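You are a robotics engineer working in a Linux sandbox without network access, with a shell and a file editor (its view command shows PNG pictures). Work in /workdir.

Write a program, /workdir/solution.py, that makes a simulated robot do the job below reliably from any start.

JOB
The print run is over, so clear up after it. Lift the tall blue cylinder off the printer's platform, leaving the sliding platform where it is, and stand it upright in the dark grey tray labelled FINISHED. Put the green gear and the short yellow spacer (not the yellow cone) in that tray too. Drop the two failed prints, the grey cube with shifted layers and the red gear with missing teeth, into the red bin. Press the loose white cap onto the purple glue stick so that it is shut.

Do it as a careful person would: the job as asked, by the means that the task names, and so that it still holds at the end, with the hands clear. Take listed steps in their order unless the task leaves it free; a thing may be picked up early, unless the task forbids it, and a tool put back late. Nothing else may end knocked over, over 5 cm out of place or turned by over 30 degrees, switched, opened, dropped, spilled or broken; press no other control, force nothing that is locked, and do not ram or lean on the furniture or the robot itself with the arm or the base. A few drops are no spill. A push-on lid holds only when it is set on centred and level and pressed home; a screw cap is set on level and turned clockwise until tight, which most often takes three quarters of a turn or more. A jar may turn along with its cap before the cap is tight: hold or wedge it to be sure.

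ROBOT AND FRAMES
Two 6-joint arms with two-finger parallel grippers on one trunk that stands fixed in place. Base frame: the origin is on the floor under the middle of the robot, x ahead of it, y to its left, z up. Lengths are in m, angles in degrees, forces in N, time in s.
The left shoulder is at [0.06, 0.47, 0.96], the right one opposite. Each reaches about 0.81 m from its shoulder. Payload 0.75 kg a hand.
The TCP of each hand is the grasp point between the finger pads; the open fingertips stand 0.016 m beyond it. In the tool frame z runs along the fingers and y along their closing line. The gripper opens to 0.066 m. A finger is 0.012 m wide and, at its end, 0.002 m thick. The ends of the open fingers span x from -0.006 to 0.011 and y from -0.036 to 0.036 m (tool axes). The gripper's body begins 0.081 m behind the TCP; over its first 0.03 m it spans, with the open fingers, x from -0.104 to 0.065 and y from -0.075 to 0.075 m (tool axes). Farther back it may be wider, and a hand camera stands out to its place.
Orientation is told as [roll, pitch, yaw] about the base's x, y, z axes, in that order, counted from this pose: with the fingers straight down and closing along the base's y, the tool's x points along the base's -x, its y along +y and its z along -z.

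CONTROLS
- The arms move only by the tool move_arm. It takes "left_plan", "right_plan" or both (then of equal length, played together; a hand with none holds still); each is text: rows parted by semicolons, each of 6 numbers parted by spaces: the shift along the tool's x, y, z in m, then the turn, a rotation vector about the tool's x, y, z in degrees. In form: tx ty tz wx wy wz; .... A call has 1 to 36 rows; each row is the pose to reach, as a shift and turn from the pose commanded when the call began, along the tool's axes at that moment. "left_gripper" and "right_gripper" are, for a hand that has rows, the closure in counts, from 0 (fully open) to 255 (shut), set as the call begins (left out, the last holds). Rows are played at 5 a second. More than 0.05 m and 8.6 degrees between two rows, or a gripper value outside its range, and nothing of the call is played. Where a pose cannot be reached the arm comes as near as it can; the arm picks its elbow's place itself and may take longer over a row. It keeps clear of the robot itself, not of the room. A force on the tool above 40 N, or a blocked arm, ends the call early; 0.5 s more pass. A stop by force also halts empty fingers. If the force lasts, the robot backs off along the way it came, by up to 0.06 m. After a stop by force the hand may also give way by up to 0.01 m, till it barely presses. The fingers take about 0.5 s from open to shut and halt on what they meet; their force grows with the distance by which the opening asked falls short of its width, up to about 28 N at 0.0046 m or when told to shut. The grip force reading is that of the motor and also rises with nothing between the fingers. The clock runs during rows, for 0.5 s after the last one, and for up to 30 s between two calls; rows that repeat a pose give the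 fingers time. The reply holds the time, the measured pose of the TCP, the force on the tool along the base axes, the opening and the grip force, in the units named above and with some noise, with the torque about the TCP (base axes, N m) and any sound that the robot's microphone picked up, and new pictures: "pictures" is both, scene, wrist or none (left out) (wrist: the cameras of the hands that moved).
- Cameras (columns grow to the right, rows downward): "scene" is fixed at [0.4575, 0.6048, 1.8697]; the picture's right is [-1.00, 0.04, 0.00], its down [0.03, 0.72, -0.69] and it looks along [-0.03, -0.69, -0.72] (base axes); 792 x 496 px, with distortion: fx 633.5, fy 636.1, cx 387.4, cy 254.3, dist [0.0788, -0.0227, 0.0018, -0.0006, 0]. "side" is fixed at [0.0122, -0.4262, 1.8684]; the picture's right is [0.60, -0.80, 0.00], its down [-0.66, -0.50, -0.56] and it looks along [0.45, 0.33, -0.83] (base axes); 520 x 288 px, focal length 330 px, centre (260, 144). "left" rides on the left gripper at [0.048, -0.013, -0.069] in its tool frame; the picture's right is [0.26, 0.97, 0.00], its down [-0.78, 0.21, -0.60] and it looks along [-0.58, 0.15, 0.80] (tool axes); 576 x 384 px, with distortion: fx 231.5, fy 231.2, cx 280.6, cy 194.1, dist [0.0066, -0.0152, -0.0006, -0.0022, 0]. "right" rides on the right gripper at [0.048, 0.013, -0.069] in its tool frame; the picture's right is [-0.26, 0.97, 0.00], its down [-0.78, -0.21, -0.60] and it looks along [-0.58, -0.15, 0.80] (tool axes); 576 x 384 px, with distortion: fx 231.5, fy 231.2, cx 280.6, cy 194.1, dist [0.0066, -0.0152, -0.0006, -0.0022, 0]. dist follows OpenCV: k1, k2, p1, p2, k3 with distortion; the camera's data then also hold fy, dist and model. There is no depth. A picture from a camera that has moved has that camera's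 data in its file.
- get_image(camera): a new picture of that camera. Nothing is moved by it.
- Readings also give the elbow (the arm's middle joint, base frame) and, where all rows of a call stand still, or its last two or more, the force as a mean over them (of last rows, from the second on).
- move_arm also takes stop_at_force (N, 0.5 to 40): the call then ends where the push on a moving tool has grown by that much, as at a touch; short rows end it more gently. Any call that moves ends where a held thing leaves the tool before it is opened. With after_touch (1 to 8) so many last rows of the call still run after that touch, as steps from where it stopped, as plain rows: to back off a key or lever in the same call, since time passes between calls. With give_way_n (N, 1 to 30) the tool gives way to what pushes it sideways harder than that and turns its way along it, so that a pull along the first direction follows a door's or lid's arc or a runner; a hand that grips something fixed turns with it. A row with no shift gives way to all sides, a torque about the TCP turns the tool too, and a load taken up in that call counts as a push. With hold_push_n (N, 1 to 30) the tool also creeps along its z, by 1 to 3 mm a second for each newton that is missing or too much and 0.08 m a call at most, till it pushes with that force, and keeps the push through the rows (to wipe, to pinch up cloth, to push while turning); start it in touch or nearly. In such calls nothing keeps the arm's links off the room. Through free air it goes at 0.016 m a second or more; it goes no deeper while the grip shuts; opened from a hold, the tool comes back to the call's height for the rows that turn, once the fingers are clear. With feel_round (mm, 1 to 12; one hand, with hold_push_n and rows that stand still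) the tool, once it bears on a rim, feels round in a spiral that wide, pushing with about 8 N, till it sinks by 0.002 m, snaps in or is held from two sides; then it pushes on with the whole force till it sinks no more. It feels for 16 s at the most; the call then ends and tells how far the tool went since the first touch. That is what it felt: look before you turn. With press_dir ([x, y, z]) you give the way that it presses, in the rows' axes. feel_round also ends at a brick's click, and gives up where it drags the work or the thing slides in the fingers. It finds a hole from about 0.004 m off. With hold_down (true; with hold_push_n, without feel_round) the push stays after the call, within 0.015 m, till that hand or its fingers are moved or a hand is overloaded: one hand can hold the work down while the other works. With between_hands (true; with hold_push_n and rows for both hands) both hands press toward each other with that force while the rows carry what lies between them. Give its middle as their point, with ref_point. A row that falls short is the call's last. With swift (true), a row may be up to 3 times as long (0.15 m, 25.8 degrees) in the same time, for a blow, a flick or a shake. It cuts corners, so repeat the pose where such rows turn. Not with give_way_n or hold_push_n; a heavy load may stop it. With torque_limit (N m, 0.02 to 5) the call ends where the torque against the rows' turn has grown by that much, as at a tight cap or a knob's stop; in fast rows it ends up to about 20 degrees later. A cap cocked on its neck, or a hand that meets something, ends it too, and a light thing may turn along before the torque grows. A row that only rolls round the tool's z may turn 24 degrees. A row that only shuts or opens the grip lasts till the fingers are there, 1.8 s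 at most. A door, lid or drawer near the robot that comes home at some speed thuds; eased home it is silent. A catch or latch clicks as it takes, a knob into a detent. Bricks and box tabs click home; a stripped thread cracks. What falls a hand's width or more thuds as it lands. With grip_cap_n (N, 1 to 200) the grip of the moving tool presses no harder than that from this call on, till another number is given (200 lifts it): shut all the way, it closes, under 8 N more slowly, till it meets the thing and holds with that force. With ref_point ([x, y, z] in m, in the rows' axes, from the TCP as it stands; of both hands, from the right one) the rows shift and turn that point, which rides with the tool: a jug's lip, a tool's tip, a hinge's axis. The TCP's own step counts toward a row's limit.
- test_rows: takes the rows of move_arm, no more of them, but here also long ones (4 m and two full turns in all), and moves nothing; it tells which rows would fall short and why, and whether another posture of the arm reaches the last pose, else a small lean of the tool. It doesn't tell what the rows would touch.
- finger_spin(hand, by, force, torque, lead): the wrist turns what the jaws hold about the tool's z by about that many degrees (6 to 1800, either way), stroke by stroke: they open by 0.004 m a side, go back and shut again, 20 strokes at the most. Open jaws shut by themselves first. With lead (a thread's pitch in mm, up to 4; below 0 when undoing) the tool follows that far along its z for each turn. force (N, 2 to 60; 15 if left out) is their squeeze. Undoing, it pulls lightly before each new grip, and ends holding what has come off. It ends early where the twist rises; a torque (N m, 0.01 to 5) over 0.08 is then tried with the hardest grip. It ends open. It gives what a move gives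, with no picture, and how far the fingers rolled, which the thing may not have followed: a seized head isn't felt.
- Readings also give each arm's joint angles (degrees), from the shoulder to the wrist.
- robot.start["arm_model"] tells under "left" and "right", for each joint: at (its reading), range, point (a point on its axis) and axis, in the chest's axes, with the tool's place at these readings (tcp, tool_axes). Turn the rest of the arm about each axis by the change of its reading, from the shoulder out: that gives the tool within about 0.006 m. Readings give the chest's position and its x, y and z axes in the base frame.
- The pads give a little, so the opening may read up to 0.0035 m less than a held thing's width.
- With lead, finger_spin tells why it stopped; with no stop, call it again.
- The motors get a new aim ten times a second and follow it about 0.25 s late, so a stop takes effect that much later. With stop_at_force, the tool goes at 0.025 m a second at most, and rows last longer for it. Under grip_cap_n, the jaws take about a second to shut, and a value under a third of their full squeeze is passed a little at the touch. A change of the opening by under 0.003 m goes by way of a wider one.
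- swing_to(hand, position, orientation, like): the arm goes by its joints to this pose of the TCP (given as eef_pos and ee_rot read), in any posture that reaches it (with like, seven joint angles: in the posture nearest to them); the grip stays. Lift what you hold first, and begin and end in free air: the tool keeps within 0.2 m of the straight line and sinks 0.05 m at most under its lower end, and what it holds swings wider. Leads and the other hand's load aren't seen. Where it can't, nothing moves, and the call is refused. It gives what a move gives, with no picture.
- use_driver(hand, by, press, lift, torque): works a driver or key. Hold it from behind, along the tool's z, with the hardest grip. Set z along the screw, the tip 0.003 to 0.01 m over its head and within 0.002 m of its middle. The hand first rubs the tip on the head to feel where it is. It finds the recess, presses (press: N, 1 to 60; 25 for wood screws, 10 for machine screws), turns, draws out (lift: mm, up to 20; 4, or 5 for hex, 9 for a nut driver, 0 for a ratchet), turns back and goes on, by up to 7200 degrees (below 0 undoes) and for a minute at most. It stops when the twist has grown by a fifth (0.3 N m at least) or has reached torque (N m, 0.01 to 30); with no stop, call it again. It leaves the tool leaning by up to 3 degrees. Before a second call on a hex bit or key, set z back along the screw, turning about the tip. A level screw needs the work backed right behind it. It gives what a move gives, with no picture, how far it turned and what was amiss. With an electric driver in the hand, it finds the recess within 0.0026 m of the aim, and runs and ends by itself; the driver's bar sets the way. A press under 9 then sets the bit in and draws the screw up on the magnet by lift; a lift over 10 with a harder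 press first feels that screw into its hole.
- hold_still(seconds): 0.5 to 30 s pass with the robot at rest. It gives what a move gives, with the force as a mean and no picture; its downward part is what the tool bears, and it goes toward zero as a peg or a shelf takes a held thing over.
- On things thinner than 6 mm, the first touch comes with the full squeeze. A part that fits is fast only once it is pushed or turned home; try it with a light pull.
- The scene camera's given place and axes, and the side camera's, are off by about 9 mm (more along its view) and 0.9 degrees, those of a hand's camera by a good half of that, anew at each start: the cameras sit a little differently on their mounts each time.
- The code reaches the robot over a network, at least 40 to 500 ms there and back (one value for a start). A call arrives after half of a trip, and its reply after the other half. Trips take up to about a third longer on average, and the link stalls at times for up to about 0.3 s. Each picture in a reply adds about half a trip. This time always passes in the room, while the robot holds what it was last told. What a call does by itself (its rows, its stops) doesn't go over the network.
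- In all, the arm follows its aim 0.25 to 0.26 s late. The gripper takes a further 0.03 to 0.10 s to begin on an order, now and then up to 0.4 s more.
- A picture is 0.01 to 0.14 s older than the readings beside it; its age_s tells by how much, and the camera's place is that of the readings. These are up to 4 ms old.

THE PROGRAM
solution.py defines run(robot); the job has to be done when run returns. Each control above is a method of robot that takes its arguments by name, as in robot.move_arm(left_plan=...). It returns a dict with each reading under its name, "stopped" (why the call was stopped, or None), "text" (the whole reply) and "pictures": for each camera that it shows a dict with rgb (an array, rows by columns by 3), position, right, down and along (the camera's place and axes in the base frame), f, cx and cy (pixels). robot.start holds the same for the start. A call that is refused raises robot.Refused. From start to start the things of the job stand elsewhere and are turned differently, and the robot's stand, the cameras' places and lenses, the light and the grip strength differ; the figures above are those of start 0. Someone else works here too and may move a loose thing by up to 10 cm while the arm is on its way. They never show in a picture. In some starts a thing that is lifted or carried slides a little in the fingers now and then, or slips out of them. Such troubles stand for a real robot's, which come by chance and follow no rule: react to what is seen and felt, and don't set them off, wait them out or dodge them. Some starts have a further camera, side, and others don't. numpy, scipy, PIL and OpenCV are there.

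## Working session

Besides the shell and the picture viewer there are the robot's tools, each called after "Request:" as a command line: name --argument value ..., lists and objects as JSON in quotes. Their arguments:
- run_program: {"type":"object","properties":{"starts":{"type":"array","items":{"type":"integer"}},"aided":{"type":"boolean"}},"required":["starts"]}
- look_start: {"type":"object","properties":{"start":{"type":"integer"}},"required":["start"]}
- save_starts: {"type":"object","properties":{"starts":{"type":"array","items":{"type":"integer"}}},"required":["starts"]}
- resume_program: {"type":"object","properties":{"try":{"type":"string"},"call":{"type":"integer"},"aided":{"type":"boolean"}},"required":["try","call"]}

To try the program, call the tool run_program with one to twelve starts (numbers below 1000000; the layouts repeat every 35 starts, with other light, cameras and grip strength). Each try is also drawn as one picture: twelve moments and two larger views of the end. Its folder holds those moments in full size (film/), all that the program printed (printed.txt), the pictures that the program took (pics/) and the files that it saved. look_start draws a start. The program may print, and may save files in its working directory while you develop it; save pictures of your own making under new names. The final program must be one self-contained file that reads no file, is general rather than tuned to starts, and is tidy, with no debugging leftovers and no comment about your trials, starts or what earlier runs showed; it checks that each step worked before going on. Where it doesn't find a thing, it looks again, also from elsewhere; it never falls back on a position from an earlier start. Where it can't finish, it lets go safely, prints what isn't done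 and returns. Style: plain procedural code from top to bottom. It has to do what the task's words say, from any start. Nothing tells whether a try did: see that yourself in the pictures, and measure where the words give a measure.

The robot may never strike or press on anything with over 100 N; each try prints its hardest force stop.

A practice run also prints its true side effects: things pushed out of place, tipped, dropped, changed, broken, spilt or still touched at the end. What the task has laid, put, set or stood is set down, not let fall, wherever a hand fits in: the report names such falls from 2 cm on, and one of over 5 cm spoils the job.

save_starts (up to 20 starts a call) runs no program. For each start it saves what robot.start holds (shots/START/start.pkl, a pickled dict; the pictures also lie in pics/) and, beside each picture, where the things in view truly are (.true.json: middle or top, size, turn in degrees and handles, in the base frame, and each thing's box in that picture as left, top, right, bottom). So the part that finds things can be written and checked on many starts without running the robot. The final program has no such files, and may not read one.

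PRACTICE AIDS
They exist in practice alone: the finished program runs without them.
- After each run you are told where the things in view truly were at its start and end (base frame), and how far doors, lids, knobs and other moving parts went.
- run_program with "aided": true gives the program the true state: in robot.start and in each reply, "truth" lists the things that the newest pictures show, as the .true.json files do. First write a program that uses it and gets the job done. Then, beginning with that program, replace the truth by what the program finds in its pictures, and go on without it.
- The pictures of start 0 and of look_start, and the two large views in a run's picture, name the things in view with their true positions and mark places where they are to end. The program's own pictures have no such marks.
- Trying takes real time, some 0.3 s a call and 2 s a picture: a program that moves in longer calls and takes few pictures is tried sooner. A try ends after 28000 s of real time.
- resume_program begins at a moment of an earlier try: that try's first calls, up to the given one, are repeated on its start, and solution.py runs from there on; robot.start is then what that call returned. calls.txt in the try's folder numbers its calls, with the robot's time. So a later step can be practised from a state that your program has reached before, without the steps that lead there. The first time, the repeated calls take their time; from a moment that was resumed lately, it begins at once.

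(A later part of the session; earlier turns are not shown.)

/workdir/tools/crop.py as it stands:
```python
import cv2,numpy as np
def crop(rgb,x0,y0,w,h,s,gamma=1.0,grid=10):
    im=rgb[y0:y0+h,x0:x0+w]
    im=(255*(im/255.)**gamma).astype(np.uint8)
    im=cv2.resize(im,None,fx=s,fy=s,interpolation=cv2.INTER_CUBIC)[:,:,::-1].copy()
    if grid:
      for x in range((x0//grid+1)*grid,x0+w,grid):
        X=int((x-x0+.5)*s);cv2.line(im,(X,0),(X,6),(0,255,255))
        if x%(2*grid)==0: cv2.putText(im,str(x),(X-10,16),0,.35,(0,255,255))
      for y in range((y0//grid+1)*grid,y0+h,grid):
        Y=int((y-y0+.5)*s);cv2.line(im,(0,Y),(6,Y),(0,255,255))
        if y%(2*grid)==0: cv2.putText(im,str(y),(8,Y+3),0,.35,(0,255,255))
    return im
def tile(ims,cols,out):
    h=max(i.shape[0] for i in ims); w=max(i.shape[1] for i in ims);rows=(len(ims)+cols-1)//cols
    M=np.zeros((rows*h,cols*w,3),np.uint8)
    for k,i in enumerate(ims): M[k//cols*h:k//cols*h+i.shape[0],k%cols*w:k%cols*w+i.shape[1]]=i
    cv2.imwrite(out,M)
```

```bash
cd /workdir && cat tools/lib.py tools/sv.py tools/tplan.py tools/tsetup.py && ls runs runs/007_start0 && cat runs/007_start0/printed.txt | cut -c1-200 | head -150
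```

```text
import sys,glob,types,time
sys.path[:0]=['/workdir/tools']
from dev import shot,truth,pickle,json
from crop import crop,tile
exec(compile(''.join(open(f).read() for f in sorted(glob.glob('/workdir/src/*.py'))),'/workdir/build.py','exec'))
open('/workdir/build.py','w').write(''.join(open(f).read() for f in sorted(glob.glob('/workdir/src/*.py'))))
np.set_printoptions(suppress=True,linewidth=200,precision=3)
def draw(v,ths,s=1,col=(255,255,0)):
    im=cv2.resize((np.clip(v['image']*.75,0,1)*255).astype(np.uint8)[:,:,::-1],None,fx=s,fy=s,interpolation=cv2.INTER_CUBIC if s>=1 else cv2.INTER_AREA)
    im=(im*(.6+.4*cv2.resize(v['open'],None,fx=s,fy=s))[...,None]).astype(np.uint8)
    for t in ths:
        if (t['at']-v['position'])@v['axes'][2]<.02: continue
        sp,n,c=outline(v,t)
        for a in project(v,placed(t,sp)): cv2.circle(im,tuple((((a+.5)*s-.5)*16).round().astype(int)),10,col,-1,cv2.LINE_AA,4)
    return im
def load_run(d):
    L,V=pickle.load(open(d+'/log.pkl','rb'))
    for _,_,r in L:
        for p in r.get('pictures',{}).values(): p['rgb']=cv2.imdecode(p['rgb'],cv2.IMREAD_COLOR)
    return L,V
def state_at(L,V,call,before=False):
    """call = number printed in the trace"""
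    k=[i for i,v in enumerate(V) if v['call']==call-1][0]
    cell=pickle.loads(V[k]['state']);cam=V[k]['cam']
    if before:
        b=pickle.loads(V[k-1]['state']);cell['things']=b['things'];cell['spread']=b['spread'];cell['errors']=b['errors']
    return cell,cam,L[call-1][2]['pictures'][cam]
def show(L,V,call,s=.7):
    cell,cam,pic=state_at(L,V,call);v=make_view(cell,cam,pic)
    held={cell[h]['load']['name']:held_pose(cell,h) for h in SIDE if cell[h]['load']}
    im=draw(v,[t for k,t in {**cell['things'],**held}.items() if k not in cell['binned']],s);cv2.putText(im,str(call),(3,14),0,.5,(0,255,255));return im
from lib import *
L,V=load_run(glob.glob('/workdir/runs/'+sys.argv[1])[0]);s=float(sys.argv[2]);tile([show(L,V,int(c),s) for c in sys.argv[3:]],int(1250/(576*s)),'/workdir/view/a.png')
from lib import *
for n in range(int(sys.argv[1]),int(sys.argv[2])):
    s,T=shot(n);t0=time.time()
    cell=dict(things={k:dict(name=k,at=t[:3].copy(),turn=rz(t[3]),trust=1) for k,t in T.items()},left=dict(load=None),right=dict(load=None),printer=T['cylinder'][:2])
    out=[]
    for k in GOALS:
        p=choose_transfer(cell,k)
        if not p: out.append(k+' NONE');continue
        ld=as_load(p['tool'],cell['things'][k]);th=cell['things'].pop(k);r=choose_release(cell,p['side'],ld,p['tilt'])
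        at=placed(r['tool'],ld['at'])
        if GOALS[k]=='tray': cell['things'][k]=dict(th,at=at)
        out.append('%s %s%d %.0f/%.0f%s'%(k[:3],p['side'][0],p['tilt'],p['room']*1e3,r['room']*1e3,' z%.0f'%((at[2]-.94)*100) if GOALS[k]=='bin' else ''))
    print(n,' | '.join(out),'%.1fs'%(time.time()-t0))
from lib import *
FE=pickle.load(open('/workdir/view/fing3.pkl','rb'))[1]
t0=time.time()
for n in range(int(sys.argv[1]),int(sys.argv[2])):
    s,T=shot(n)
    if len(sys.argv)>3: del s['pictures']['side']
    cell=set_up(types.SimpleNamespace(start=s))
    m=[np.linalg.norm(cell[h]['mount']['position']-np.array([.0478,-.01265*SIDE[h],-.0697])-FE[str(n)+h][:3])*1000 for h in SIDE]
    e={k:(np.linalg.norm(cell['things'][k]['at'][:2]-T[k][:2]) if k in cell['things'] else 9) for k in SHAPES}
    print(n,'mount %.1f %.1f'%tuple(m),'med %.3f'%np.median(list(e.values())),{k:(round(float(x),2),(cell['things'][k]['at'][:2]-T['bin'][:2]).round(2).tolist() if x<9 else '') for k,x in e.items() if x>.04})
print(time.time()-t0)
runs:
003_start1
004_start2
004_start5
004_start6
005_start2
006_start1
007_start0

runs/007_start0:
calls.txt
film
film.png
log.pkl
pics
printed.txt
solution.py
  1   adopt scene bin [580.7 -50.7 940.2] 0.76 [  0.3 -11.9   0.5]
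  1   adopt scene tray [ 559.7 -319.2  940.1] 0.77 [  0.4 -15.    0.5]
  1   adopt scene cylinder [ 720.9 -298.9 1044.2] 0.91 [-1.  -9.2  0.1]
  1   adopt scene stick [395.4 152.4 940. ] 0.60 [ 3.  -1.8  0.5]
  1   adopt scene green gear [ 386.2 -318.8  940. ] 0.79 [-0.6 -7.1 -0. ]
  1   adopt scene red gear [436.2 -45.  940. ] 0.57 [ 0.7 -4.6 -0. ]
  1   adopt scene spacer [ 400.3 -417.9  940. ] 0.95 [ -2.4 -14.3  -0. ]
  1   adopt scene cube [ 385.8 -109.2  940. ] 0.89 [-0.5 -7.3  0.5]
  1   adopt scene cap [440.3  53.7 940. ] 0.94 
  1  see scene want None   ['bin', 'cap', 'cub', 'cyl', 'gre', 'red', 'spa', 'sti', 'tra'] 
  1  see side want None   ['bin', 'cyl', 'gre', 'red', 'sti', 'tra'] 
  3   !! None | left joints allow a turn about the tool's z of: [180.0, -160.0]
  4   !! None | left joints allow a turn about the tool's z of: [180.0, -160.0]
  4   see left want None   [] 
  5   !! None | left joints allow a turn about the tool's z of: [190.0, -150.0]
  6   !! None | left joints allow a turn about the tool's z of: [190.0, -150.0]
  6   see left want None   ['bin', 'cap', 'sti'] 
  7   !! None | left joints allow a turn about the tool's z of: [170.0, -170.0]
  9   !! None | right joints allow a turn about the tool's z of: [170.0, -170.0]
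 10   !! None | right joints allow a turn about the tool's z of: [170.0, -170.0]
 10   see right want None   ['cyl', 'gre', 'spa', 'tra'] 
 11   !! None | right joints allow a turn about the tool's z of: [150.0, -190.0]
 12   !! None | right joints allow a turn about the tool's z of: [150.0, -190.0]
 12   see right want None   ['bin', 'cub', 'cyl', 'gre', 'spa', 'sti', 'tra'] 
 13   !! None | right joints allow a turn about the tool's z of: [140.0, -200.0]
 14   !! None | right joints allow a turn about the tool's z of: [140.0, -200.0]
 14   see right want None   ['bin', 'cap', 'cub', 'gre', 'red', 'sti', 'tra'] 
 14  surveyed {'bin': '[ 2.8 -5.9  0.5]', 'tray': '[ 1.2 -7.5  0.4]', 'cylinder': '[ 2.1 -5.9  0.5]', 'stick': '[ 2.  -1.7  0.6]', 'green gear': '[-0.1 -5.7 -0.1]', 'red gear': '[ 4.5 -4.8 -0. ]', 'sp
 14  == deliver cylinder
 14   plan cylinder ('right', 60, 14)
 15    !! None | right joints allow a turn about the tool's z of: [140.0, -200.0]
 15   gap 59.0 -> 59.0
 16    !! None | right joints allow a turn about the tool's z of: [170.0, -170.0]
 16   travel right True to [ 661.6 -304.3 1183.6] tilt 60 miss [-0.5  1.2 -0.6] q [16. 19. 59.  0. 41.  3.]
 17   !! None | right joints allow a turn about the tool's z of: [170.0, -170.0]
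 17   see right want cylinder OK [ 0.4 -6.3  0.5] ['cyl'] 
 18    !! None | right joints allow a turn about the tool's z of: [170.0, -170.0]
 18   slide True to [ 690.8 -296.2 1165.1] miss [-2.1  0.4 -5.4] [-0.2  0.3 -1.8] F [-22.3  -5.1  -9. ]
 19   !! None | right joints allow a turn about the tool's z of: [170.0, -170.0]
 19   see right want cylinder OK [-0.3 -6.3  0.5] ['cyl'] 
 20    !! None | right joints allow a turn about the tool's z of: [170.0, -170.0]
 21    !! None | right joints allow a turn about the tool's z of: [170.0, -170.0]
 21   slide True to [ 713.4 -289.7 1151.1] miss [ 0.5 -0.4 -0.4] [-0.   0.3 -2.2] F [-25.1  -7.6 -10.7]
 22    !! None | right joints allow a turn about the tool's z of: [170.0, -170.0]
 22   gap 0.0 -> 31.4
 23    !! None | right joints allow a turn about the tool's z of: [170.0, -170.0]
 23   slide True to [ 713.9 -289.9 1170.8] miss [ 0.8  1.8 -3.7] [ 0.2  0.2 -0.1] F [8.9 2.  6.9]
 24    !! None | right joints allow a turn about the tool's z of: [170.0, -170.0]
 24   slide True to [ 697.1 -293.9 1195.9] miss [ 0.2 -0.2 -9.4] [-0.4  1.6 -0.5] F [ 3.8  0.2 -7.9]
 25   !! None | right joints allow a turn about the tool's z of: [170.0, -170.0]
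 25   see right want None   ['cyl'] load [90.2  0.5 55.4] [-2.2 -6.8  0.5] lean 2.0
 26    !! None | right joints allow a turn about the tool's z of: [170.0, -180.0]
 26   travel right True to [ 579.2 -258.6 1099.6] tilt 60 miss [ 0.1  0.9 -3. ] q [22.  6. 94. -1. 18.  5.]
 27   !! None | right joints allow a turn about the tool's z of: [170.0, -180.0]
 27   see right want tray MISSING [ 0.1 -7.5  0.4] ['cyl'] load [93.   0.4 48.6] [-4.5 -6.3  2.6] lean 4.1
 28    !! None | right joints allow a turn about the tool's z of: [180.0, -190.0]
 28   slide True to [ 579.4 -258.2 1060.7] miss [ 0.2 -0.5  1. ] [ 0.8  0.3 -1. ] F [1.8 1.3 6. ]
 29    !! None | right joints allow a turn about the tool's z of: [200.0, -200.0]
 29   slide True to [ 579.4 -258.2 1045.7] miss [0.8 0.  6.8] [ 0.6 -0.9 -0.5] F [2.5 1.5 9.4]
 30    !! None | right joints allow a turn about the tool's z of: [200.0, -200.0]
 30   gap 40.0 -> 40.2
 31    !! None | right joints allow a turn about the tool's z of: [180.0, -180.0]
 31   slide True to [ 538.2 -275.  1078.7] miss [-1.6  0.5  7.6] [ 0.4 -0.5 -0.2] F [14.4  3.9 -0.9]
 31  deliver cylinder -> None
 31  == search cylinder
 32    !! None | right joints allow a turn about the tool's z of: [180.0, -180.0]
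 32   gap 66.0 -> 65.9
 33    !! None | right joints allow a turn about the tool's z of: [170.0, -170.0]
 33   travel right True to [ 514.7 -284.1 1142.9] tilt 30 miss [1.1 3.4 7.2] q [21.  7. 69.  5. 71. -2.]
 34   !! None | right joints allow a turn about the tool's z of: [170.0, -170.0]
 34   see right want cylinder OK [-4.3 -4.5  0.6] ['bin', 'cyl', 'tra'] 
 34  search cylinder -> True
 34  == deliver green gear
 34   plan green gear ('right', 20, 14)
 35    !! None | right joints allow a turn about the tool's z of: [170.0, -170.0]
 35   travel right True to [ 363.2 -330.2 1022. ] tilt 20 miss [ 1.4 -0.  -0.1] q [ 24. -17. 117.   3.  58.  -2.]
 36   !! None | right joints allow a turn about the tool's z of: [170.0, -170.0]
 36   see right want green gear OK [-2.9 -5.3 -0. ] ['bin', 'cub', 'cyl', 'gre', 'spa', 'tra'] 
 37    !! None | right joints allow a turn about the tool's z of: [170.0, -170.0]
 37   slide True to [ 374.4 -325.3  987.2] miss [-0.1  0.2  1.2] [-0.3 -0.3  0.7] F [ 0.4 -0.4  7.5]
 38   !! None | right joints allow a turn about the tool's z of: [170.0, -170.0]
 38   see right want green gear OK [-3.  -4.9  0. ] ['bin', 'cyl', 'gre', 'spa', 'tra'] 
 39    !! None | right joints allow a turn about the tool's z of: [170.0, -170.0]
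 39   slide True to [ 383.1 -320.9  961. ] miss [-0.2  1.6 -0.1] [ 0.4 -0.  -0.2] F [0.8 0.8 6. ]
 40    !! None | right joints allow a turn about the tool's z of: [170.0, -170.0]
 40   gap 0.0 -> 52.2
 41    !! None | right joints allow a turn about the tool's z of: [170.0, -170.0]
 41   slide True to [ 383.  -319.3  980.4] miss [3.7 1.1 3.1] [ 0.4 -0.5 -0.1] F [  1.9   0.3 -10.5]
 42    !! None | right joints allow a turn about the tool's z of: [170.0, -170.0]
 42   slide True to [ 376.8 -322.2 1014.2] miss [-0.1 -0.   2. ] [ 0.4 -0.5 -0. ] F [ 2.7 -0.5 -8.4]
 43   !! None | right joints allow a turn about the tool's z of: [170.0, -170.0]
 43   see right want None   ['cub', 'cyl', 'gre', 'spa'] load [ 7.8  0.1 18.3] [-2.7 -5.8  0.9] lean 2.0
 44    !! None | right joints allow a turn about the tool's z of: [150.0, -190.0]
 44   travel right True to [ 533.7 -323.9 1013.9] tilt 19 miss [-0.5  0.   1. ] q [19. 14. 82. -3. 65. 18.]
 45   !! None | right joints allow a turn about the tool's z of: [150.0, -190.0]
 45   see right want tray OK [-2.8 -6.2  0.4] ['gre', 'tra'] load [ 8.2  0.3 17.7] [-3.5 -5.1  0.6] lean 1.2
 46    !! None | right joints allow a turn about the tool's z of: [150.0, -190.0]
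 46   slide True to [ 534.5 -324.   975.5] miss [-1.4  0.8 -2.2] [-0.1  0.3  0.1] F [ 2.  -0.7  6.5]
 47    !! None | right joints allow a turn about the tool's z of: [150.0, -190.0]
 47   slide True to [ 534.5 -324.   960.5] miss [0.6 1.4 2.9] [ 0.3 -0.6 -0.1] F [ 6.9  2.6 12.3]
 48    !! None | right joints allow a turn about the tool's z of: [150.0, -190.0]
 48   gap 63.0 -> 63.4
 49    !! None | right joints allow a turn about the tool's z of: [150.0, -190.0]
 49   slide True to [ 535.1 -322.6 1003.5] miss [ 0.1 -1.  -1.1] [-0.1  0.1  0.3] F [ 0.8  1.4 -8.8]
 50    !! None | right joints allow a turn about the tool's z of: [150.0, -190.0]
 50   slide True to [ 524.4 -322.8 1031.5] miss [ 1.1  0.2 -0.8] [ 0.1  0.2 -0.1] F [ 2.2 -0.8 -8.2]
 50  deliver green gear -> None
 50  == search green gear
 51    !! None | right joints allow a turn about the tool's z of: [170.0, -170.0]
 51   travel right True to [ 508.9 -330.2 1099.7] tilt 10 miss [-0.5  1.3  0.3] q [17. 16. 61.  3. 91. -1.]
 52   !! None | right joints allow a turn about the tool's z of: [170.0, -170.0]
 52   see right want green gear OK [-4.6 -4.1  0. ] ['cyl', 'gre', 'tra'] 
 52  search green gear -> True
 52  == deliver spacer
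 52   plan spacer ('right', 20, 14)
 53    !! None | right joints allow a turn about the tool's z of: [170.0, -170.0]
 53   travel right True to [ 377.7 -416.  1022. ] tilt 20 miss [ 0.2 -0.   0.7] q [  9. -20. 120.   3.  58.  -2.]
 54   !! None | right joints allow a turn about the tool's z of: [170.0, -170.0]
 54   see right want spacer OK [-2.6 -5.1 -0.1] ['spa', 'tra'] 
 55    !! None | right joints allow a turn about the tool's z of: [170.0, -170.0]
 55   slide True to [ 390.  -413.7  987.2] miss [-0.7 -0.   1. ] [-0.  -0.3  0.1] F [ 0.6 -0.5  6.9]
 56   !! None | right joints allow a turn about the tool's z of: [170.0, -170.0]
 56   see right want spacer OK [-2.7 -5.  -0.1] ['spa', 'tra'] 
 57    !! None | right joints allow a turn about the tool's z of: [170.0, -170.0]
 57   slide True to [ 399.3 -412.   960.9] miss [-0.7  0.5  1.3] [-0.   0.1 -0.3] F [ 1.6 -1.4  7. ]
 58    !! None | right joints allow a turn about the tool's z of: [170.0, -170.0]
 58   gap 0.0 -> 32.8
 59    !! None | right joints allow a turn about the tool's z of: [170.0, -170.0]
 59   slide True to [ 398.8 -411.   981.3] miss [ 0.5  0.9 -0.3] [ 0.  -0.1  0. ] F [ 2.2 -0.2 -9.3]
 60    !! None | right joints allow a turn about the tool's z of: [170.0, -170.0]
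 60   slide True to [ 392.  -412.1 1015.1] miss [-0.5  0.2 -0.8] [ 0.1 -0.2 -0.1] F [ 2.3  2.1 -9.2]
 61   !! None | right joints allow a turn about the tool's z of: [170.0, -170.0]
 61   see right want None   ['spa', 'tra'] load [ 6.6  0.1 20. ] [-3.1 -5.4 -0. ] lean 1.0
 62    !! None | right joints allow a turn about the tool's z of: [170.0, -170.0]
 62   travel right True to [ 589.7 -338.4 1015. ] tilt 19 miss [-0.1 -0.5 -3.1] q [13. 24. 66.  3. 69. -1.]
 63   !! None | right joints allow a turn about the tool's z of: [170.0, -170.0]
 63   see right want tray MISSING [-3.3 -4.8  0.5] ['cyl', 'spa'] load [ 7.4  0.3 18.7] [-4.7 -3.2 -2.2] lean 0.2
 64    !! None | right joints allow a turn about the tool's z of: [170.0, -170.0]
 64   slide True to [ 591.3 -338.1  976. ] miss [ 1.2 -0.6 -1.2] [-0. -0.  0.] F [2.7 0.9 6.7]
 65    !! None | right joints allow a turn about the tool's z of: [170.0, -170.0]
 65   slide True to [ 591.3 -338.1  961. ] miss [ 2.  -0.3  1. ] [ 0.1 -0.4 -0. ] F [6.1 1.7 9.6]
 66    !! None | right joints allow a turn about the tool's z of: [170.0, -170.0]
 66   gap 42.6 -> 42.7
 67    !! None | right joints allow a turn about the tool's z of: [170.0, -170.0]
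 67   slide True to [ 593.3 -338.4 1002. ] miss [ 1.  -0.3 -0.5] [ 0.  -0.  -0.1] F [ 0.7 -0.1 -7.8]
 68    !! None | right joints allow a turn about the tool's z of: [170.0, -170.0]
 68   slide True to [ 583.6 -340.7 1030.3] miss [-0.3 -0.2 -0.6] [ 0.1 -0.  -0.2] F [ 2.   0.5 -8.3]
 68  deliver spacer -> None
 68  == search spacer
 69    !! None | right joints allow a turn about the tool's z of: [170.0, -170.0]
```

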